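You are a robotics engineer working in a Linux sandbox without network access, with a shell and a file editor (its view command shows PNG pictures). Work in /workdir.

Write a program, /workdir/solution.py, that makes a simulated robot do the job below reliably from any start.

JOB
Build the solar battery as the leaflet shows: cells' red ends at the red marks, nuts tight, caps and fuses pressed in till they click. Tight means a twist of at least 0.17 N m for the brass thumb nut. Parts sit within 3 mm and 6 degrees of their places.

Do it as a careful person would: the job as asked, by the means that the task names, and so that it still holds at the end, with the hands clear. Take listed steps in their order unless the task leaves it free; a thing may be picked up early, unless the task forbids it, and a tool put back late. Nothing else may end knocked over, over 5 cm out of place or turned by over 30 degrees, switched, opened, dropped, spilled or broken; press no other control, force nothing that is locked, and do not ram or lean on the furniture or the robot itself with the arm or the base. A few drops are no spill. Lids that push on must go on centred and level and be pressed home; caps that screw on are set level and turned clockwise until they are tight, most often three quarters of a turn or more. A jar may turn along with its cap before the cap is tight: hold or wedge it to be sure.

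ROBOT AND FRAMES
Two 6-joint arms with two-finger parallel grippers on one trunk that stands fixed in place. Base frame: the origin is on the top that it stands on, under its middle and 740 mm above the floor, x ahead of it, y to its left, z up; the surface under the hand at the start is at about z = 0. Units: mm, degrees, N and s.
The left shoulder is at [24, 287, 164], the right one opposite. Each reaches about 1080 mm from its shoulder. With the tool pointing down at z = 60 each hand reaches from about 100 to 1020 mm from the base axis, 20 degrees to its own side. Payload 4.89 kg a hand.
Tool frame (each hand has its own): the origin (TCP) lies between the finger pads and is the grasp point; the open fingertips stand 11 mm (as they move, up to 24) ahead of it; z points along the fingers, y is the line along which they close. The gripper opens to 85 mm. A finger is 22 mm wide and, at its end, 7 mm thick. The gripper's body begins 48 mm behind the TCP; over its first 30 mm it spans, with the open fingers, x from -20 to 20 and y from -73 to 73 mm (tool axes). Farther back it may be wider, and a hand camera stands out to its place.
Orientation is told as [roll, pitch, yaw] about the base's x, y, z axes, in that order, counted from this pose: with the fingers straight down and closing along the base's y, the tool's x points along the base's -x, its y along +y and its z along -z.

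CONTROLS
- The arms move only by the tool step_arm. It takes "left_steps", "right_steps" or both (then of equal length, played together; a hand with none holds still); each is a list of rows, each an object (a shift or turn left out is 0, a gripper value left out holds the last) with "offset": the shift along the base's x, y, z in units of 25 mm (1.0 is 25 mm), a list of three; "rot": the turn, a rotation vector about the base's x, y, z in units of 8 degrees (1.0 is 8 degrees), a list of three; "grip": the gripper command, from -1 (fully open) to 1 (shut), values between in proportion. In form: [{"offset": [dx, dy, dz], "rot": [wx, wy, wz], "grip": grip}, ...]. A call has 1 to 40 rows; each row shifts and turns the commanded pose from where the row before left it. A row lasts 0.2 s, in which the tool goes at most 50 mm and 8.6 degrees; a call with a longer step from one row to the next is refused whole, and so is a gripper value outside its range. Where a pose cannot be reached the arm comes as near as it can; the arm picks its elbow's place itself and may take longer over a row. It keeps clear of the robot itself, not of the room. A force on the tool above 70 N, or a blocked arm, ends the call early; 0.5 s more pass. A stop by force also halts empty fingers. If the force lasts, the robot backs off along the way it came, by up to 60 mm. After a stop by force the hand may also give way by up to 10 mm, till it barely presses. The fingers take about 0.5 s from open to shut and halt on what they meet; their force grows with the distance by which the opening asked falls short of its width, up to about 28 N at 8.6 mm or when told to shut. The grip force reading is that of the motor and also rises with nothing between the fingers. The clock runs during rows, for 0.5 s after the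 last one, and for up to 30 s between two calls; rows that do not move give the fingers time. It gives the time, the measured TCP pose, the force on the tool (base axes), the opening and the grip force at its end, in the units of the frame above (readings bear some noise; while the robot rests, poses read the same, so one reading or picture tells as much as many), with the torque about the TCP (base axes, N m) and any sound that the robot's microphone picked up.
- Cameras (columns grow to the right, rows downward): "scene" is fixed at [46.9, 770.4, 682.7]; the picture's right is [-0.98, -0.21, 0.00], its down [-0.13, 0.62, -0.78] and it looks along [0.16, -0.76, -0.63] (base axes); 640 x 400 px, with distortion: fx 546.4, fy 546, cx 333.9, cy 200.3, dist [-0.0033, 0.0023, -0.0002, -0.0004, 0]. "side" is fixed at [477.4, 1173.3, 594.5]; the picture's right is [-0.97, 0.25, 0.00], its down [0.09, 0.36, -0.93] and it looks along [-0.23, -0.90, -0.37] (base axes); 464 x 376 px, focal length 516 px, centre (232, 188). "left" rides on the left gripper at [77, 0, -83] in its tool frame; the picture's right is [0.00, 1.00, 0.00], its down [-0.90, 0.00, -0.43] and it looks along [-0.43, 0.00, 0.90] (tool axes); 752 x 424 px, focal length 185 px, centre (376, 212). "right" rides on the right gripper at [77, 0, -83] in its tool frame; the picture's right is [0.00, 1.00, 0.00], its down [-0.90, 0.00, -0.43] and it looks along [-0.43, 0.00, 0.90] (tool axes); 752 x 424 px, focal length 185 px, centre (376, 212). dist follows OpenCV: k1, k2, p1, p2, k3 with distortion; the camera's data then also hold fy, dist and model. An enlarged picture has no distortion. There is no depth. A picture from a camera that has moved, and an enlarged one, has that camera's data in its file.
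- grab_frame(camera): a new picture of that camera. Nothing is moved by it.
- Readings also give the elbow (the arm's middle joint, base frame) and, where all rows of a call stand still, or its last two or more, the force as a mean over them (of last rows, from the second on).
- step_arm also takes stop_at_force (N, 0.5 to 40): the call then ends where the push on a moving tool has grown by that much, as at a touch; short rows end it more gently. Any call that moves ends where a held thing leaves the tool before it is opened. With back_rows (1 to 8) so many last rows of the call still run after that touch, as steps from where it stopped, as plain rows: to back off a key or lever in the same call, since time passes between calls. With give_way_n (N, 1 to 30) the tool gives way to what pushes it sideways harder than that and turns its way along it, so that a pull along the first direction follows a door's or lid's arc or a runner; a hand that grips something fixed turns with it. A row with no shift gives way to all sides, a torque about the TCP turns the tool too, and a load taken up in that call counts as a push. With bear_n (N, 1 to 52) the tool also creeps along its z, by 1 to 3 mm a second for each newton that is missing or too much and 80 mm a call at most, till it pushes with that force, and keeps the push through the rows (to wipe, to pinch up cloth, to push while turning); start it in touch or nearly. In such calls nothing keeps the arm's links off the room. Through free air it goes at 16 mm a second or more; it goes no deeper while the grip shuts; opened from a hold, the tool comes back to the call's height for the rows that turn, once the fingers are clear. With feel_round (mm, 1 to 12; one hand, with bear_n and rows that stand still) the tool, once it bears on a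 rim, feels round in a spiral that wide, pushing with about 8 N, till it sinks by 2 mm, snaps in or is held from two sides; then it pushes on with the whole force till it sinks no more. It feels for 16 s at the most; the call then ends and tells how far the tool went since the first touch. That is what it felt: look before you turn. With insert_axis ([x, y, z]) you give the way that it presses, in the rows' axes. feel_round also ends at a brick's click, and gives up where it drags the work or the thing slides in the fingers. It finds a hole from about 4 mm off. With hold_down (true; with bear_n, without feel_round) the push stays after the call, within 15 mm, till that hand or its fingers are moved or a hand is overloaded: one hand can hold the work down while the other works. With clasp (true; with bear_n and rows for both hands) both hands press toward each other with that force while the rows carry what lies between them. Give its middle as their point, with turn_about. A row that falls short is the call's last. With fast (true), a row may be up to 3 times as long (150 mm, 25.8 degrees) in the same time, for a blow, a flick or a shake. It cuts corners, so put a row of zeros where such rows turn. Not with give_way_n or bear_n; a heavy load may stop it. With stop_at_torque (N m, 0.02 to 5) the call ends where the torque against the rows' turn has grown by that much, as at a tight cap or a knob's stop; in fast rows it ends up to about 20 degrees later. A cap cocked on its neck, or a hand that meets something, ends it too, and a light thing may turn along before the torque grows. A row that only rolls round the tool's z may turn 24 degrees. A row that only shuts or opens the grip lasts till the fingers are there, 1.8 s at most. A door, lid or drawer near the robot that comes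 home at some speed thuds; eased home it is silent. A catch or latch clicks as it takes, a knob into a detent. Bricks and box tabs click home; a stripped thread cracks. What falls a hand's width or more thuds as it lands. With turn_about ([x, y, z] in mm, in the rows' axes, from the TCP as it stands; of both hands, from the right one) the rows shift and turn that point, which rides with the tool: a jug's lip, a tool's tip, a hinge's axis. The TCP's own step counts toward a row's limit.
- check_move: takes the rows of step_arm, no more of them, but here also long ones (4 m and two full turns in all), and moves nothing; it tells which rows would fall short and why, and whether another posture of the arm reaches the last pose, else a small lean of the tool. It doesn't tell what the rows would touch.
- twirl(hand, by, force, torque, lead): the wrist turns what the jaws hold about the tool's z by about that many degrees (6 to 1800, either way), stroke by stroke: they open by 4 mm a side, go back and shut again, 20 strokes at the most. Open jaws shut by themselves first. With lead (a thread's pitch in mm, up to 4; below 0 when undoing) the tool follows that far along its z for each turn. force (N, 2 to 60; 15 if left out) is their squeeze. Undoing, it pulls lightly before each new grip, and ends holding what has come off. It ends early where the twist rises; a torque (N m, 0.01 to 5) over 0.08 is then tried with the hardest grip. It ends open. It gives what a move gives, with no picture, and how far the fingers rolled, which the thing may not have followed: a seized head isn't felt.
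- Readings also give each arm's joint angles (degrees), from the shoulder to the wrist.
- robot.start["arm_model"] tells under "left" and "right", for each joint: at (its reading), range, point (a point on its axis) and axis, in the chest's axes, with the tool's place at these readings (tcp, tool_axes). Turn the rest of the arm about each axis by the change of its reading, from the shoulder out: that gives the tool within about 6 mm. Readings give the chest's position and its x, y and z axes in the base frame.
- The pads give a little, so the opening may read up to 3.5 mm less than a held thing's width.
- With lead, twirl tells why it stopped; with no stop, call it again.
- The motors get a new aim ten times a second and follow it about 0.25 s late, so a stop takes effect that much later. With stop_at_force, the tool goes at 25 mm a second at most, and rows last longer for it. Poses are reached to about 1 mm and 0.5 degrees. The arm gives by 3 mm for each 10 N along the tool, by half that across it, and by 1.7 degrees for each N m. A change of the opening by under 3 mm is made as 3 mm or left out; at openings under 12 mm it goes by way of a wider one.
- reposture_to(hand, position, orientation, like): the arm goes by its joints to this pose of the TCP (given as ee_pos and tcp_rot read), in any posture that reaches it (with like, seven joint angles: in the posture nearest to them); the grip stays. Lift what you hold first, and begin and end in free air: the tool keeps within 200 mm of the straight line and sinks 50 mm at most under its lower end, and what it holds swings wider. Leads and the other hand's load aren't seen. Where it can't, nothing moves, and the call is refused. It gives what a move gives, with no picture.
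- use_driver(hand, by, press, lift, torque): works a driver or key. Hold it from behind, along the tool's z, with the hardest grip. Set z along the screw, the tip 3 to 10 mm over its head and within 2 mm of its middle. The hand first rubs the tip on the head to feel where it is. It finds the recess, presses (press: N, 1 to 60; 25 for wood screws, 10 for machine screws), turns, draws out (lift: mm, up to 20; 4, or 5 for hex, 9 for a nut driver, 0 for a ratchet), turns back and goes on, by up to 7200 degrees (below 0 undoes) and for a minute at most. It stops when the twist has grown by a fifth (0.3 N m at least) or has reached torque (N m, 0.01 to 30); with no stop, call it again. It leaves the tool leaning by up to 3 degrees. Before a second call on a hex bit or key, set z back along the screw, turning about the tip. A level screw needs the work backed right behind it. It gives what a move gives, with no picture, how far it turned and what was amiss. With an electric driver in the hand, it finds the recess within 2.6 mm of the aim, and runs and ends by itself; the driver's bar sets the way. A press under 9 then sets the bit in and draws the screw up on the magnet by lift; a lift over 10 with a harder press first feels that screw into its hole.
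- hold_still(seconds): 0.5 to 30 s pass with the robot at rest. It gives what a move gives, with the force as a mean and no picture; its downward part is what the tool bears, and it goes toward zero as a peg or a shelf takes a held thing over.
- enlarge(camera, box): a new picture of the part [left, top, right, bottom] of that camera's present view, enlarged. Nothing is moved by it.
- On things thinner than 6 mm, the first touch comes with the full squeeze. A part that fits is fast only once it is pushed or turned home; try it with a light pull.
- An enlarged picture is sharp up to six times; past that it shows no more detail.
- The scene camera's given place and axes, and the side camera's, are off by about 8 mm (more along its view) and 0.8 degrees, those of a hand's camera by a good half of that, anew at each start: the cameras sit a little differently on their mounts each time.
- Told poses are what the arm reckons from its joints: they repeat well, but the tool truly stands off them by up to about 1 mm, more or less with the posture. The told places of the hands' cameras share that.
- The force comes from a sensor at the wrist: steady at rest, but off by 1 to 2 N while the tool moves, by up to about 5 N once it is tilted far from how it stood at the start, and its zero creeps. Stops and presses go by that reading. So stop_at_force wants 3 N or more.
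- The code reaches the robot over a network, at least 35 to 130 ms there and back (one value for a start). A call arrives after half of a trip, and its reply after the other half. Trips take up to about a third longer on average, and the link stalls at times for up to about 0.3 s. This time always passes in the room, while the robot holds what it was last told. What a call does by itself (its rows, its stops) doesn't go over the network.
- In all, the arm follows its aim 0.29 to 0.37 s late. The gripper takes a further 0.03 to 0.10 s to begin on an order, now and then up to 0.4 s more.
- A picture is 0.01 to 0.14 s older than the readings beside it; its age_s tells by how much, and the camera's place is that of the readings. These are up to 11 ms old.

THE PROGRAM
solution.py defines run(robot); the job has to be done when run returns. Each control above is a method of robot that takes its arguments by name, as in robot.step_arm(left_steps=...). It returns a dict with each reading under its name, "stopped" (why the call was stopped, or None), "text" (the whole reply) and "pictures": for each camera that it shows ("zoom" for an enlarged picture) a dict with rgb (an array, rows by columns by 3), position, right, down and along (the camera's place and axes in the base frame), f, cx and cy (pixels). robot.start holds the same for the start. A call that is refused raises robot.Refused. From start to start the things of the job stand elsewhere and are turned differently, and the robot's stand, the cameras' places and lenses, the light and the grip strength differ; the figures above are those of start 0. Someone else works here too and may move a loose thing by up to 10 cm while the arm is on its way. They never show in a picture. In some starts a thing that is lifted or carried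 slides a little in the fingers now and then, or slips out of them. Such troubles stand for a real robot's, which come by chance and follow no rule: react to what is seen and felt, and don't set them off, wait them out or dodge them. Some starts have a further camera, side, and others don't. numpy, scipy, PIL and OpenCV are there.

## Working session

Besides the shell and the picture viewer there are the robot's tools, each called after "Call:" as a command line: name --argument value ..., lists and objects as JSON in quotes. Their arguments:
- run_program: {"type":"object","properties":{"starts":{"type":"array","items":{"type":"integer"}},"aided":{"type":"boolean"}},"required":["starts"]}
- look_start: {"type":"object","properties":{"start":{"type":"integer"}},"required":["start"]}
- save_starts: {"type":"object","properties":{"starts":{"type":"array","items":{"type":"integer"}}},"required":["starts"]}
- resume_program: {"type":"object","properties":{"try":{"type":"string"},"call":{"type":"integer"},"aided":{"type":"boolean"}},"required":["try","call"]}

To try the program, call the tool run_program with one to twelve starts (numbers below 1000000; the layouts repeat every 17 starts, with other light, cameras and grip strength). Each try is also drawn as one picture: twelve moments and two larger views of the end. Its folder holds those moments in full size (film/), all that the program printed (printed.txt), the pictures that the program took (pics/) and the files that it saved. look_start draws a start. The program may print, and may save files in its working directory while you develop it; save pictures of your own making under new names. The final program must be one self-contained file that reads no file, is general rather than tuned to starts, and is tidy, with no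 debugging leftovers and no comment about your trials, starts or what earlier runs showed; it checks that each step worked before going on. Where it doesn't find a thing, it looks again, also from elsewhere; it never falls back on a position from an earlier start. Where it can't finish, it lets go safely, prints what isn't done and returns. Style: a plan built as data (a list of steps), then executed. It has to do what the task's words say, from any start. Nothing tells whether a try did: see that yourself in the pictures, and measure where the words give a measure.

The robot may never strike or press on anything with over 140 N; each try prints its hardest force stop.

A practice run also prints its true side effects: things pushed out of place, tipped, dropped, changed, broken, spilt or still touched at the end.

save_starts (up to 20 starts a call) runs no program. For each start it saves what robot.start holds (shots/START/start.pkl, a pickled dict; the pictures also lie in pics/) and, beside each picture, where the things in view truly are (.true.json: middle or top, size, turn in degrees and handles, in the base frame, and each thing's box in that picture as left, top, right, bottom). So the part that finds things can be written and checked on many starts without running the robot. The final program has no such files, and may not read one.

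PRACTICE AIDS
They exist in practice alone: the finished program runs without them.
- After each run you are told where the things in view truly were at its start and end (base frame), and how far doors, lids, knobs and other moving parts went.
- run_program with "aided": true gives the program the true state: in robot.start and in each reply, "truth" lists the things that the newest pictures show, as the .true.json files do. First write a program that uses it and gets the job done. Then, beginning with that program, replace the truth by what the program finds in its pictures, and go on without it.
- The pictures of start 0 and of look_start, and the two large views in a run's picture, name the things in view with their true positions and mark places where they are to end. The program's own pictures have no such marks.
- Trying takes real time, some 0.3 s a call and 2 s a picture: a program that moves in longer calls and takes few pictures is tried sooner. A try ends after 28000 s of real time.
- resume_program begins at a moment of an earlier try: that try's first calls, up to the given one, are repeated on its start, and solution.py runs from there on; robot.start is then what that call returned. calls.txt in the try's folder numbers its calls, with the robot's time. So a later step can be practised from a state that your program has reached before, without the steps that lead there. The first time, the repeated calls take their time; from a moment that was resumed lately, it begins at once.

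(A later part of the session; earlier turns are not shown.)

Call:
run_program --starts '[160,161,162,163,164,165,166,167,168,169]'

```text
start 160: the program ran to its end; ended at 1041 s after 543 calls; force stops 0; side effects: none; picture: runs/033_start160/film.png
truly, at the start (base frame, mm): battery base middle [394.0, 256.0, 51.0], turned -91.0 degrees; blue battery cell middle [432.0, 616.0, 52.0], turned -86.0 degrees; blue battery cell middle [450.0, 545.0, 52.0], turned -90.0 degrees; blue battery cell middle [450.0, 465.0, 52.0], turned -90.0 degrees; red busbar middle [325.0, 515.0, 11.0], turned 0.0 degrees; orange busbar middle [325.0, 635.0, 11.0], turned 0.0 degrees; orange busbar middle [276.0, 335.0, 5.0], turned -143.0 degrees; black busbar middle [325.0, 575.0, 11.0], turned 0.0 degrees; white clamp bar middle [365.0, -15.0, 11.0], turned 0.0 degrees; clear terminal guard middle [365.0, -125.0, 41.0], turned 0.0 degrees; brass thumb nut middle [67.0, 605.0, 9.0], turned -108.0 degrees; brass thumb nut middle [159.0, 621.0, 9.0], turned 60.0 degrees; brass thumb nut middle [261.0, 530.0, 15.0], turned -64.0 degrees; brass thumb nut middle [190.0, 415.0, 11.0], turned 122.0 degrees; brass thumb nut middle [240.0, 40.0, 15.0], turned 90.0 degrees; brass thumb nut middle [292.0, 40.0, 15.0], turned 90.0 degrees
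truly, at the end (base frame, mm): battery base middle [394.0, 256.0, 51.0], turned -91.0 degrees; blue battery cell middle [393.0, 204.0, 55.0], turned -91.0 degrees; blue battery cell middle [395.0, 256.0, 55.0], turned 89.0 degrees; blue battery cell middle [396.0, 308.0, 55.0], turned -91.0 degrees; red busbar middle [325.0, 515.0, 11.0], turned 0.0 degrees; orange busbar middle [325.0, 635.0, 11.0], turned 0.0 degrees; orange busbar middle [276.0, 335.0, 5.0], turned -143.0 degrees; black busbar middle [426.0, 177.0, 93.0], turned 88.0 degrees; white clamp bar middle [394.0, 257.0, 89.0], turned -91.0 degrees; clear terminal guard middle [394.0, 257.0, 107.0], turned -91.0 degrees; brass thumb nut middle [67.0, 605.0, 9.0], turned -108.0 degrees; brass thumb nut middle [159.0, 621.0, 9.0], turned 60.0 degrees; brass thumb nut middle [261.0, 530.0, 15.0], turned -64.0 degrees; brass thumb nut middle [190.0, 415.0, 11.0], turned 122.0 degrees; brass thumb nut middle [240.0, 40.0, 15.0], turned 90.0 degrees; brass thumb nut middle [292.0, 40.0, 15.0], turned 90.0 degrees
clamp bar: what was held has slipped out
clamp bar: what was held has slipped out
black busbar: what was held has slipped out
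black busbar: what was held has slipped out
black cap: what was held has slipped out
guard: what was held has slipped out
guard: what was held has slipped out
The battery is built.
[c543] real 1642 cpu 122 MB 244 robot 1040.50

start 161: the program ran to its end; ended at 2652 s after 1226 calls; force stops 0; side effects: none; picture: runs/033_start161/film.png
truly, at the start (base frame, mm): battery base middle [343.0, -84.0, 51.0], turned 171.0 degrees; blue battery cell middle [426.0, 407.0, 46.0], turned 98.0 degrees; blue battery cell middle [450.0, 245.0, 52.0], turned -90.0 degrees; blue battery cell middle [423.0, 143.0, 52.0], turned 95.0 degrees; red busbar middle [314.0, 216.0, 11.0], turned -125.0 degrees; orange busbar middle [325.0, 335.0, 11.0], turned 0.0 degrees; orange busbar middle [325.0, 155.0, 11.0], turned 0.0 degrees; black busbar middle [325.0, 275.0, 11.0], turned 0.0 degrees; white clamp bar middle [403.0, -320.0, 11.0], turned -174.0 degrees; clear terminal guard middle [365.0, -425.0, 41.0], turned 0.0 degrees; brass thumb nut middle [113.0, 301.0, 9.0], turned 80.0 degrees; brass thumb nut middle [240.0, 275.0, 15.0], turned 90.0 degrees; brass thumb nut middle [240.0, 215.0, 15.0], turned 90.0 degrees; brass thumb nut middle [194.0, 130.0, 9.0], turned 144.0 degrees; brass thumb nut middle [240.0, -260.0, 15.0], turned 90.0 degrees; brass thumb nut middle [292.0, -260.0, 15.0], turned 90.0 degrees
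truly, at the end (base frame, mm): battery base middle [343.0, -84.0, 51.0], turned 171.0 degrees; blue battery cell middle [292.0, -76.0, 55.0], turned 172.0 degrees; blue battery cell middle [343.0, -84.0, 55.0], turned -9.0 degrees; blue battery cell middle [394.0, -92.0, 55.0], turned 171.0 degrees; red busbar middle [314.0, 216.0, 11.0], turned -125.0 degrees; orange busbar middle [325.0, 335.0, 11.0], turned 0.0 degrees; orange busbar middle [325.0, 155.0, 11.0], turned 0.0 degrees; black busbar middle [261.0, -105.0, 93.0], turned -8.0 degrees; white clamp bar middle [344.0, -84.0, 89.0], turned 171.0 degrees; clear terminal guard middle [371.0, -373.0, 41.0], turned 25.0 degrees; brass thumb nut middle [113.0, 301.0, 9.0], turned 80.0 degrees; brass thumb nut middle [240.0, 275.0, 15.0], turned 90.0 degrees; brass thumb nut middle [240.0, 215.0, 15.0], turned 90.0 degrees; brass thumb nut middle [194.0, 130.0, 9.0], turned 144.0 degrees; brass thumb nut middle [241.0, -257.0, 15.0], turned 95.0 degrees; brass thumb nut middle [292.0, -260.0, 15.0], turned 90.0 degrees
clamp bar: what was held has slipped out
clamp bar: what was held has slipped out
clamp bar: what was held has slipped out
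black busbar: what was held has slipped out
guard: what was held has slipped out
guard: what was held has slipped out
guard: the guard is not where it was
guard: the guard is not where it was
guard: the guard is not where it was
guard: the guard is not where it was
guard: the guard is not where it was
guard: the guard is not where it was
guard: the guard is not where it was
guard: the guard is not where it was
guard: the guard is not where it was
guard: the guard is not where it was
guard: the guard is not where it was
guard: the guard is not where it was
[c1224] FAILED guard
The battery is built.
[c1226] real 4505 cpu 969 MB 248 robot 2651.70

start 162: the program ran to its end; ended at 1840 s after 902 calls; force stops 0; side effects: none; picture: runs/033_start162/film.png
truly, at the start (base frame, mm): battery base middle [362.0, -49.0, 51.0], turned 177.0 degrees; blue battery cell middle [416.0, 324.0, 52.0], turned 4.0 degrees; blue battery cell middle [450.0, 245.0, 52.0], turned -90.0 degrees; blue battery cell middle [450.0, 165.0, 52.0], turned -90.0 degrees; red busbar middle [334.0, 130.0, 11.0], turned 1.0 degrees; orange busbar middle [325.0, 335.0, 11.0], turned 0.0 degrees; orange busbar middle [278.0, 68.0, 5.0], turned -172.0 degrees; black busbar middle [325.0, 275.0, 11.0], turned 0.0 degrees; white clamp bar middle [365.0, -315.0, 11.0], turned 0.0 degrees; clear terminal guard middle [365.0, -425.0, 41.0], turned 0.0 degrees; brass thumb nut middle [147.0, 280.0, 9.0], turned -47.0 degrees; brass thumb nut middle [202.0, 273.0, 10.0], turned -140.0 degrees; brass thumb nut middle [224.0, 209.0, 15.0], turned -147.0 degrees; brass thumb nut middle [129.0, 213.0, 9.0], turned -142.0 degrees; brass thumb nut middle [125.0, -221.0, 9.0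], turned 104.0 degrees; brass thumb nut middle [242.0, -222.0, 10.0], turned -169.0 degrees
truly, at the end (base frame, mm): battery base middle [362.0, -49.0, 51.0], turned 177.0 degrees; blue battery cell middle [310.0, -46.0, 55.0], turned 177.0 degrees; blue battery cell middle [362.0, -49.0, 55.0], turned -3.0 degrees; blue battery cell middle [414.0, -52.0, 55.0], turned 177.0 degrees; red busbar middle [334.0, 130.0, 11.0], turned 1.0 degrees; orange busbar middle [325.0, 335.0, 11.0], turned 0.0 degrees; orange busbar middle [278.0, 68.0, 5.0], turned -172.0 degrees; black busbar middle [282.0, -78.0, 93.0], turned 177.0 degrees; white clamp bar middle [362.0, -48.0, 89.0], turned -3.0 degrees; clear terminal guard middle [362.0, -49.0, 107.0], turned -3.0 degrees; brass thumb nut middle [147.0, 280.0, 9.0], turned -47.0 degrees; brass thumb nut middle [202.0, 273.0, 10.0], turned -140.0 degrees; brass thumb nut middle [224.0, 209.0, 15.0], turned -147.0 degrees; brass thumb nut middle [129.0, 213.0, 9.0], turned -142.0 degrees; brass thumb nut middle [125.0, -221.0, 9.0], turned 104.0 degrees; brass thumb nut middle [214.0, -181.0, 11.0], turned 143.0 degrees
clamp bar: what was held has slipped out
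black busbar: what was held has slipped out
black cap: what was held has slipped out
black cap: what was held has slipped out
black cap: the black cap doesn't go in
black cap: the right hand met something on its way down
black cap: the black cap isn't in its seat
black cap: the right hand met something on its way down
guard: what was held has slipped out
guard: what was held has slipped out
The battery is built.
[c902] real 3159 cpu 307 MB 249 robot 1840.30

start 163: the program ran to its end; ended at 1274 s after 561 calls; force stops 1, the hardest at 79 N; side effects: none; picture: runs/033_start163/film.png
truly, at the start (base frame, mm): battery base middle [367.0, -46.0, 51.0], turned -86.0 degrees; blue battery cell middle [450.0, 325.0, 52.0], turned -90.0 degrees; blue battery cell middle [450.0, 245.0, 52.0], turned -90.0 degrees; blue battery cell middle [438.0, 160.0, 52.0], turned -78.0 degrees; red busbar middle [484.0, 61.0, 5.0], turned 76.0 degrees; orange busbar middle [325.0, 335.0, 11.0], turned 0.0 degrees; orange busbar middle [325.0, 155.0, 11.0], turned 0.0 degrees; black busbar middle [325.0, 275.0, 11.0], turned 0.0 degrees; white clamp bar middle [365.0, -315.0, 11.0], turned 0.0 degrees; clear terminal guard middle [365.0, -425.0, 41.0], turned 0.0 degrees; brass thumb nut middle [202.0, 354.0, 10.0], turned 22.0 degrees; brass thumb nut middle [253.0, 294.0, 15.0], turned 63.0 degrees; brass thumb nut middle [143.0, 199.0, 9.0], turned -14.0 degrees; brass thumb nut middle [144.0, 108.0, 9.0], turned -126.0 degrees; brass thumb nut middle [240.0, -260.0, 15.0], turned 90.0 degrees; brass thumb nut middle [292.0, -260.0, 15.0], turned 90.0 degrees
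truly, at the end (base frame, mm): battery base middle [367.0, -46.0, 51.0], turned -86.0 degrees; blue battery cell middle [371.0, -98.0, 55.0], turned -86.0 degrees; blue battery cell middle [367.0, -46.0, 55.0], turned 94.0 degrees; blue battery cell middle [364.0, 6.0, 55.0], turned -86.0 degrees; red busbar middle [484.0, 61.0, 5.0], turned 76.0 degrees; orange busbar middle [325.0, 335.0, 11.0], turned 0.0 degrees; orange busbar middle [325.0, 155.0, 11.0], turned 0.0 degrees; black busbar middle [406.0, -122.0, 93.0], turned -86.0 degrees; white clamp bar middle [368.0, -45.0, 89.0], turned 94.0 degrees; clear terminal guard middle [367.0, -46.0, 107.0], turned -86.0 degrees; brass thumb nut middle [202.0, 354.0, 10.0], turned 22.0 degrees; brass thumb nut middle [253.0, 294.0, 15.0], turned 63.0 degrees; brass thumb nut middle [143.0, 199.0, 9.0], turned -14.0 degrees; brass thumb nut middle [144.0, 108.0, 9.0], turned -126.0 degrees; brass thumb nut middle [181.0, -269.0, 15.0], turned 84.0 degrees; brass thumb nut middle [233.0, -274.0, 15.0], turned 85.0 degrees
clamp bar: what was held has slipped out
clamp bar: the left hand was stopped on its way
clamp bar: the clamp bar is not where it was
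clamp bar: the clamp bar is not where it was
black busbar: what was held has slipped out
black busbar: what was held has slipped out
guard: what was held has slipped out
guard: what was held has slipped out
guard: what was held has slipped out
The battery is built.
[c561] real 2443 cpu 279 MB 344 robot 1273.70

start 164: the program ran to its end; ended at 788 s after 394 calls; force stops 0; side effects: none; picture: runs/033_start164/film.png
truly, at the start (base frame, mm): battery base middle [390.0, -60.0, 51.0], turned -90.0 degrees; blue battery cell middle [450.0, 325.0, 52.0], turned -90.0 degrees; blue battery cell middle [450.0, 245.0, 52.0], turned -90.0 degrees; blue battery cell middle [450.0, 165.0, 52.0], turned -90.0 degrees; red busbar middle [282.0, -4.0, 5.0], turned 78.0 degrees; orange busbar middle [325.0, 335.0, 11.0], turned 0.0 degrees; orange busbar middle [325.0, 155.0, 11.0], turned 0.0 degrees; black busbar middle [325.0, 275.0, 11.0], turned 0.0 degrees; white clamp bar middle [365.0, -315.0, 11.0], turned 0.0 degrees; clear terminal guard middle [365.0, -425.0, 41.0], turned 0.0 degrees; brass thumb nut middle [188.0, 383.0, 11.0], turned -105.0 degrees; brass thumb nut middle [245.0, 301.0, 15.0], turned 88.0 degrees; brass thumb nut middle [237.0, 249.0, 15.0], turned 174.0 degrees; brass thumb nut middle [152.0, 90.0, 9.0], turned 42.0 degrees; brass thumb nut middle [240.0, -260.0, 15.0], turned 90.0 degrees; brass thumb nut middle [292.0, -260.0, 15.0], turned 90.0 degrees
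truly, at the end (base frame, mm): battery base middle [390.0, -60.0, 51.0], turned -90.0 degrees; blue battery cell middle [391.0, -112.0, 55.0], turned -90.0 degrees; blue battery cell middle [390.0, -60.0, 55.0], turned 90.0 degrees; blue battery cell middle [390.0, -8.0, 55.0], turned -90.0 degrees; red busbar middle [282.0, -4.0, 5.0], turned 78.0 degrees; orange busbar middle [325.0, 335.0, 11.0], turned 0.0 degrees; orange busbar middle [325.0, 155.0, 11.0], turned 0.0 degrees; black busbar middle [424.0, -138.0, 93.0], turned -89.0 degrees; white clamp bar middle [390.0, -60.0, 89.0], turned 90.0 degrees; clear terminal guard middle [390.0, -61.0, 107.0], turned 90.0 degrees; brass thumb nut middle [188.0, 383.0, 11.0], turned -105.0 degrees; brass thumb nut middle [245.0, 301.0, 15.0], turned 88.0 degrees; brass thumb nut middle [237.0, 249.0, 15.0], turned 174.0 degrees; brass thumb nut middle [152.0, 90.0, 9.0], turned 42.0 degrees; brass thumb nut middle [240.0, -260.0, 15.0], turned 90.0 degrees; brass thumb nut middle [292.0, -260.0, 15.0], turned 90.0 degrees
clamp bar: what was held has slipped out
guard: what was held has slipped out
guard: what was held has slipped out
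The battery is built.
[c394] real 1337 cpu 97 MB 346 robot 787.90

start 165: the program ran to its end; ended at 2263 s after 1078 calls; force stops 0; side effects: none; picture: runs/033_start165/film.png
truly, at the start (base frame, mm): battery base middle [390.0, -60.0, 51.0], turned -90.0 degrees; blue battery cell middle [450.0, 325.0, 52.0], turned -90.0 degrees; blue battery cell middle [450.0, 245.0, 52.0], turned -90.0 degrees; blue battery cell middle [426.0, 165.0, 52.0], turned -146.0 degrees; red busbar middle [355.0, 203.0, 11.0], turned 96.0 degrees; orange busbar middle [325.0, 335.0, 11.0], turned 0.0 degrees; orange busbar middle [286.0, 30.0, 5.0], turned 69.0 degrees; black busbar middle [325.0, 275.0, 11.0], turned 0.0 degrees; white clamp bar middle [365.0, -315.0, 11.0], turned 0.0 degrees; clear terminal guard middle [365.0, -425.0, 41.0], turned 0.0 degrees; brass thumb nut middle [160.0, 325.0, 9.0], turned 151.0 degrees; brass thumb nut middle [237.0, 293.0, 15.0], turned -158.0 degrees; brass thumb nut middle [162.0, 243.0, 9.0], turned -19.0 degrees; brass thumb nut middle [164.0, 175.0, 9.0], turned 39.0 degrees; brass thumb nut middle [240.0, -260.0, 15.0], turned 90.0 degrees; brass thumb nut middle [292.0, -260.0, 15.0], turned 90.0 degrees
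truly, at the end (base frame, mm): battery base middle [420.0, -54.0, 51.0], turned -91.0 degrees; blue battery cell middle [419.0, -106.0, 55.0], turned -91.0 degrees; blue battery cell middle [420.0, -55.0, 55.0], turned 90.0 degrees; blue battery cell middle [420.0, -2.0, 55.0], turned -90.0 degrees; red busbar middle [355.0, 203.0, 11.0], turned 96.0 degrees; orange busbar middle [325.0, 335.0, 11.0], turned 0.0 degrees; orange busbar middle [286.0, 30.0, 5.0], turned 69.0 degrees; black busbar middle [452.0, -133.0, 93.0], turned -90.0 degrees; white clamp bar middle [421.0, -55.0, 89.0], turned 89.0 degrees; clear terminal guard middle [153.0, -62.0, 35.0], turned 100.0 degrees; brass thumb nut middle [160.0, 325.0, 9.0], turned 151.0 degrees; brass thumb nut middle [237.0, 293.0, 15.0], turned -158.0 degrees; brass thumb nut middle [162.0, 243.0, 9.0], turned -19.0 degrees; brass thumb nut middle [164.0, 175.0, 9.0], turned 39.0 degrees; brass thumb nut middle [240.0, -260.0, 15.0], turned 90.0 degrees; brass thumb nut middle [292.0, -260.0, 15.0], turned 90.0 degrees
first cell: the base has been moved
middle cell: what was held has slipped out
clamp bar: what was held has slipped out
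clamp bar: what was held has slipped out
black busbar: what was held has slipped out
black busbar: what was held has slipped out
guard: what was held has slipped out
guard: the guard is not where it was
guard: the guard is not where it was
guard: the guard is not where it was
guard: the guard is not where it was
guard: the guard is not where it was
guard: the guard is not where it was
guard: the guard is not where it was
guard: the guard is not where it was
guard: the guard is not where it was
guard: the guard is not where it was
guard: the guard is not where it was
guard: the guard is not where it was
guard: the guard is not where it was
[c1076] FAILED guard
The battery is built.
[c1078] real 3828 cpu 769 MB 249 robot 2262.70

start 166: the program ran to its end; ended at 987 s after 555 calls; force stops 0; side effects: none; picture: runs/033_start166/film.png
truly, at the start (base frame, mm): battery base middle [311.0, -83.0, 51.0], turned -9.0 degrees; blue battery cell middle [450.0, 325.0, 52.0], turned -90.0 degrees; blue battery cell middle [450.0, 245.0, 52.0], turned -90.0 degrees; blue battery cell middle [450.0, 165.0, 52.0], turned -90.0 degrees; red busbar middle [326.0, 145.0, 11.0], turned 20.0 degrees; orange busbar middle [325.0, 335.0, 11.0], turned 0.0 degrees; orange busbar middle [277.0, 58.0, 5.0], turned 105.0 degrees; black busbar middle [325.0, 275.0, 11.0], turned 0.0 degrees; white clamp bar middle [365.0, -315.0, 11.0], turned 0.0 degrees; clear terminal guard middle [365.0, -425.0, 41.0], turned 0.0 degrees; brass thumb nut middle [252.0, 368.0, 15.0], turned 119.0 degrees; brass thumb nut middle [125.0, 291.0, 9.0], turned -161.0 degrees; brass thumb nut middle [262.0, 194.0, 15.0], turned 111.0 degrees; brass thumb nut middle [101.0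, -166.0, 9.0], turned 164.0 degrees; brass thumb nut middle [306.0, -268.0, 15.0], turned 19.0 degrees; red post cap middle [344.0, -260.0, 16.0], turned 90.0 degrees
truly, at the end (base frame, mm): battery base middle [381.0, -112.0, 51.0], turned -9.0 degrees; blue battery cell middle [432.0, -121.0, 55.0], turned -9.0 degrees; blue battery cell middle [381.0, -112.0, 55.0], turned 171.0 degrees; blue battery cell middle [330.0, -104.0, 55.0], turned -9.0 degrees; red busbar middle [326.0, 145.0, 11.0], turned 20.0 degrees; orange busbar middle [325.0, 335.0, 11.0], turned 0.0 degrees; orange busbar middle [277.0, 58.0, 5.0], turned 105.0 degrees; black busbar middle [462.0, -92.0, 93.0], turned -8.0 degrees; white clamp bar middle [381.0, -112.0, 89.0], turned -9.0 degrees; clear terminal guard middle [380.0, -111.0, 107.0], turned -9.0 degrees; brass thumb nut middle [252.0, 368.0, 15.0], turned 119.0 degrees; brass thumb nut middle [262.0, 194.0, 15.0], turned 111.0 degrees; brass thumb nut middle [101.0, -166.0, 9.0], turned 164.0 degrees; brass thumb nut middle [306.0, -268.0, 15.0], turned 20.0 degrees; red post cap middle [344.0, -260.0, 16.0], turned 90.0 degrees; green fuse middle [438.0, -216.0, 9.0], turned 161.0 degrees
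first cell: the base has been moved
clamp bar: what was held has slipped out
clamp bar: what was held has slipped out
black busbar: what was held has slipped out
black cap: the right hand met something on its way
guard: what was held has slipped out
guard: what was held has slipped out
The battery is built.
[c555] real 1622 cpu 175 MB 248 robot 987.00

start 167: the program ran to its end; ended at 1949 s after 944 calls; force stops 0; side effects: none; picture: runs/033_start167/film.png
truly, at the start (base frame, mm): battery base middle [390.0, 90.0, 51.0], turned -90.0 degrees; blue battery cell middle [450.0, 475.0, 52.0], turned -90.0 degrees; blue battery cell middle [450.0, 395.0, 52.0], turned -90.0 degrees; blue battery cell middle [450.0, 315.0, 52.0], turned -90.0 degrees; red busbar middle [347.0, 317.0, 11.0], turned -165.0 degrees; orange busbar middle [325.0, 485.0, 11.0], turned 0.0 degrees; orange busbar middle [285.0, 115.0, 5.0], turned -76.0 degrees; black busbar middle [325.0, 425.0, 11.0], turned 0.0 degrees; white clamp bar middle [367.0, -150.0, 11.0], turned 0.0 degrees; clear terminal guard middle [366.0, -260.0, 41.0], turned 0.0 degrees; brass thumb nut middle [261.0, 446.0, 15.0], turned -48.0 degrees; brass thumb nut middle [168.0, 415.0, 9.0], turned -87.0 degrees; brass thumb nut middle [223.0, 360.0, 15.0], turned -13.0 degrees; brass thumb nut middle [144.0, 266.0, 9.0], turned -85.0 degrees; brass thumb nut middle [242.0, -94.0, 15.0], turned 90.0 degrees; brass thumb nut middle [294.0, -95.0, 15.0], turned 90.0 degrees
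truly, at the end (base frame, mm): battery base middle [390.0, 90.0, 51.0], turned -90.0 degrees; blue battery cell middle [390.0, 38.0, 55.0], turned -90.0 degrees; blue battery cell middle [390.0, 90.0, 55.0], turned 90.0 degrees; blue battery cell middle [390.0, 142.0, 55.0], turned -90.0 degrees; red busbar middle [347.0, 317.0, 11.0], turned -165.0 degrees; orange busbar middle [325.0, 485.0, 11.0], turned 0.0 degrees; orange busbar middle [284.0, 115.0, 5.0], turned -78.0 degrees; black busbar middle [423.0, 13.0, 93.0], turned 90.0 degrees; white clamp bar middle [390.0, 89.0, 89.0], turned -90.0 degrees; clear terminal guard middle [390.0, 90.0, 107.0], turned 90.0 degrees; brass thumb nut middle [261.0, 446.0, 15.0], turned -47.0 degrees; brass thumb nut middle [168.0, 415.0, 9.0], turned -87.0 degrees; brass thumb nut middle [223.0, 360.0, 15.0], turned -13.0 degrees; brass thumb nut middle [144.0, 266.0, 9.0], turned -85.0 degrees; brass thumb nut middle [259.0, -88.0, 15.0], turned 87.0 degrees; brass thumb nut middle [311.0, -91.0, 15.0], turned 87.0 degrees
clamp bar: what was held has slipped out
clamp bar: what was held has slipped out
black busbar: what was held has slipped out
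black cap: what was held has slipped out
black cap: what was held has slipped out
black cap: the black cap is not where it was
black cap: the black cap is not where it was
black cap: the black cap is not where it was
black cap: the black cap is not where it was
black cap: the black cap is not where it was
black cap: the black cap is not where it was
black cap: the black cap is not where it was
black cap: the black cap is not where it was
black cap: the black cap is not where it was
black cap: the black cap is not where it was
black cap: the black cap is not where it was
[c908] FAILED black cap
The battery is built.
[c944] real 2973 cpu 469 MB 173 robot 1949.00

start 168: the program ran to its end; ended at 2529 s after 1157 calls; force stops 0; side effects: none; picture: runs/033_start168/film.png
truly, at the start (base frame, mm): battery base middle [433.0, -54.0, 51.0], turned 100.0 degrees; blue battery cell middle [450.0, 325.0, 52.0], turned -90.0 degrees; blue battery cell middle [450.0, 245.0, 52.0], turned -90.0 degrees; blue battery cell middle [450.0, 165.0, 52.0], turned -90.0 degrees; red busbar middle [299.0, 184.0, 11.0], turned 147.0 degrees; orange busbar middle [325.0, 335.0, 11.0], turned 0.0 degrees; orange busbar middle [277.0, 13.0, 5.0], turned 109.0 degrees; black busbar middle [325.0, 275.0, 11.0], turned 0.0 degrees; white clamp bar middle [365.0, -315.0, 11.0], turned 0.0 degrees; clear terminal guard middle [365.0, -425.0, 41.0], turned 0.0 degrees; brass thumb nut middle [74.0, 305.0, 9.0], turned -60.0 degrees; brass thumb nut middle [200.0, 280.0, 10.0], turned 1.0 degrees; brass thumb nut middle [148.0, 127.0, 9.0], turned -90.0 degrees; brass thumb nut middle [224.0, 87.0, 9.0], turned -22.0 degrees; brass thumb nut middle [240.0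, -260.0, 15.0], turned 90.0 degrees; brass thumb nut middle [291.0, -243.0, 15.0], turned -179.0 degrees
truly, at the end (base frame, mm): battery base middle [433.0, -54.0, 51.0], turned 100.0 degrees; blue battery cell middle [425.0, -3.0, 55.0], turned 100.0 degrees; blue battery cell middle [434.0, -54.0, 55.0], turned -80.0 degrees; blue battery cell middle [442.0, -105.0, 55.0], turned 100.0 degrees; red busbar middle [299.0, 184.0, 11.0], turned 147.0 degrees; orange busbar middle [325.0, 335.0, 11.0], turned 0.0 degrees; orange busbar middle [277.0, 13.0, 5.0], turned 109.0 degrees; black busbar middle [388.0, 16.0, 93.0], turned -79.0 degrees; white clamp bar middle [434.0, -54.0, 89.0], turned -80.0 degrees; clear terminal guard middle [181.0, -72.0, 35.0], turned 121.0 degrees; brass thumb nut middle [74.0, 305.0, 9.0], turned -60.0 degrees; brass thumb nut middle [200.0, 280.0, 10.0], turned 1.0 degrees; brass thumb nut middle [148.0, 127.0, 9.0], turned -90.0 degrees; brass thumb nut middle [224.0, 87.0, 9.0], turned -22.0 degrees; brass thumb nut middle [240.0, -260.0, 15.0], turned 90.0 degrees; brass thumb nut middle [292.0, -243.0, 15.0], turned -177.0 degrees
clamp bar: what was held has slipped out
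clamp bar: what was held has slipped out
black cap: what was held has slipped out
black cap: what was held has slipped out
guard: what was held has slipped out
guard: what was held has slipped out
guard: the guard is not where it was
guard: the guard is not where it was
guard: the guard is not where it was
guard: the guard is not where it was
guard: the guard is not where it was
guard: the guard is not where it was
guard: the guard is not where it was
guard: the guard is not where it was
guard: the guard is not where it was
guard: the guard is not where it was
guard: the guard is not where it was
guard: the guard is not where it was
[c1155] FAILED guard
The battery is built.
[c1157] real 4146 cpu 823 MB 250 robot 2528.90

start 169: the program ran to its end; ended at 1929 s after 987 calls; force stops 0; side effects: none; picture: runs/033_start169/film.png
truly, at the start (base frame, mm): battery base middle [328.0, -50.0, 51.0], turned 92.0 degrees; blue battery cell middle [450.0, 325.0, 52.0], turned -90.0 degrees; blue battery cell middle [450.0, 245.0, 52.0], turned -90.0 degrees; blue battery cell middle [460.0, 170.0, 52.0], turned 64.0 degrees; red busbar middle [325.0, 215.0, 11.0], turned 0.0 degrees; orange busbar middle [325.0, 335.0, 11.0], turned 0.0 degrees; orange busbar middle [325.0, 155.0, 11.0], turned 0.0 degrees; black busbar middle [325.0, 275.0, 11.0], turned 0.0 degrees; white clamp bar middle [365.0, -315.0, 11.0], turned 0.0 degrees; clear terminal guard middle [365.0, -425.0, 41.0], turned 0.0 degrees; brass thumb nut middle [175.0, 353.0, 9.0], turned 108.0 degrees; brass thumb nut middle [170.0, 274.0, 9.0], turned 59.0 degrees; brass thumb nut middle [240.0, 215.0, 15.0], turned 90.0 degrees; brass thumb nut middle [183.0, 131.0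, 9.0], turned -14.0 degrees; brass thumb nut middle [243.0, -219.0, 10.0], turned -143.0 degrees; brass thumb nut middle [292.0, -260.0, 15.0], turned 90.0 degrees
truly, at the end (base frame, mm): battery base middle [328.0, -50.0, 51.0], turned 92.0 degrees; blue battery cell middle [326.0, 1.0, 55.0], turned 92.0 degrees; blue battery cell middle [328.0, -50.0, 55.0], turned -88.0 degrees; blue battery cell middle [330.0, -102.0, 55.0], turned 92.0 degrees; red busbar middle [325.0, 215.0, 11.0], turned 0.0 degrees; orange busbar middle [325.0, 335.0, 11.0], turned 0.0 degrees; orange busbar middle [325.0, 155.0, 11.0], turned 0.0 degrees; black busbar middle [292.0, 26.0, 93.0], turned -88.0 degrees; white clamp bar middle [328.0, -50.0, 89.0], turned 92.0 degrees; clear terminal guard middle [328.0, -49.0, 107.0], turned 92.0 degrees; brass thumb nut middle [175.0, 353.0, 9.0], turned 108.0 degrees; brass thumb nut middle [170.0, 274.0, 9.0], turned 59.0 degrees; brass thumb nut middle [240.0, 215.0, 15.0], turned 90.0 degrees; brass thumb nut middle [183.0, 131.0, 9.0], turned -14.0 degrees; brass thumb nut middle [243.0, -219.0, 10.0], turned -143.0 degrees; brass thumb nut middle [292.0, -260.0, 15.0], turned 90.0 degrees
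black cap: what was held has slipped out
black cap: what was held has slipped out
black cap: the black cap doesn't go in
black cap: the black cap doesn't go in
black cap: the black cap doesn't go in
black cap: the black cap doesn't go in
black cap: the black cap doesn't go in
black cap: the black cap doesn't go in
guard: what was held has slipped out
guard: what was held has slipped out
guard: what was held has slipped out
The battery is built.
[c987] real 3371 cpu 141 MB 175 robot 1929.20
```

```bash
cd /workdir; ls; ls dev dev/src; wc -l dev/src/*.py; ls runs | tail -15; cat dev/mk.sh dev/st.sh dev/f.sh
```

```text
__pycache__
dev
pics
runs
shots
solution.py
start0
view
dev:
ba.py
bench.py
cases.py
collect.py
d12.npy
d12r.npy
dv.py
e1.py
e2.py
e3.py
e30.py
e31.py
e4.py
e5.py
e6.py
ed.py
f.sh
f50.sh
fitself.py
fs2.py
fs3.py
g1.py
g2.py
g3.py
g4.py
geo.py
hunt.py
ins.py
mk.sh
mont.py
o1.txt
o2.txt
scan.py
src
src_023
src_025b
src_027
src_027b
src_027c
src_028
src_030
st.sh
surv1.py
t1.py
t10.py
t11.pkl
t11.py
t12.pkl
t12.py
t13.py
t14.py
t15.py
t16.py
t17.py
t18.py
t19.py
t2.py
t20.py
t21.py
t22.py
t23.py
t24.py
t25.py
t26.py
t27.py
t28.py
t29.py
t3.py
t30.py
t31.py
t32.py
t33.py
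t34.py
t35.py
t36.py
t37.py
t38.py
t39.py
t4.py
t40.py
t41.py
t42.py
t43.py
t44.py
t45.py
t46.py
t47.py
t48.py
t49.py
t5.py
t50.pkl
t50.py
t50_all.pkl
t51.py
t52.py
t53.py
t54.py
t55.py
t56.py
t57.py
t58.py
t59.py
t6.py
t60.py
t61.py
t62.py
t63.py
t64.py
t65.py
t66.py
t67.py
t68.py
t69.py
t7.py
t70.py
t71.py
t72.py
t73.py
t74.py
t75.py
t76.py
t8.py
t9.py
tr.py
trace.py
xlib.py

dev/src:
00_head.py
10_parts.py
20_arm.py
30_vision.py
40_room.py
45_fallen.py
50_bench.py
60_job.py
    76 dev/src/00_head.py
   215 dev/src/10_parts.py
   190 dev/src/20_arm.py
   628 dev/src/30_vision.py
   437 dev/src/40_room.py
   103 dev/src/45_fallen.py
   230 dev/src/50_bench.py
   342 dev/src/60_job.py
  2221 total
030_start181
030_start182
030_start183
031_start4
032_start4
033_start160
033_start161
033_start162
033_start163
033_start164
033_start165
033_start166
033_start167
033_start168
033_start169
#!/bin/sh
# mk.sh [steps] [drop probability]: dev build with tracer
cd /workdir; cat dev/src/*.py dev/trace.py > solution.py; [ -n "$1" ] && echo "DEV_STEPS=$1" >> solution.py; [ -n "$2" ] && echo "DEV_DROP=$2" >> solution.py; python3 -m py_compile solution.py
#!/bin/sh
# st.sh RUN [from-pattern] : trace without calls/survey lists
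grep -v '^\[[^]]*\]      ' /workdir/runs/$1/trace.txt | grep -v '^   \|attempt done True\|! attempt' | sed -n "/${2:-c0}/,\$p" | cut -c1-${3:-190}
#!/bin/bash
# f.sh RUN "label" [filter] [width]: the trace of one step without calls
grep -v "step_\|twirl" /workdir/runs/$1/trace.txt | awk -v s="== $2" '/== /{p=index($0,s)} p' | cut -c1-${4:-150} | grep -v "^   [a-z]\|attempt done\|== \|! attempt\|! carry_to" | eval ${3:-cat}
```

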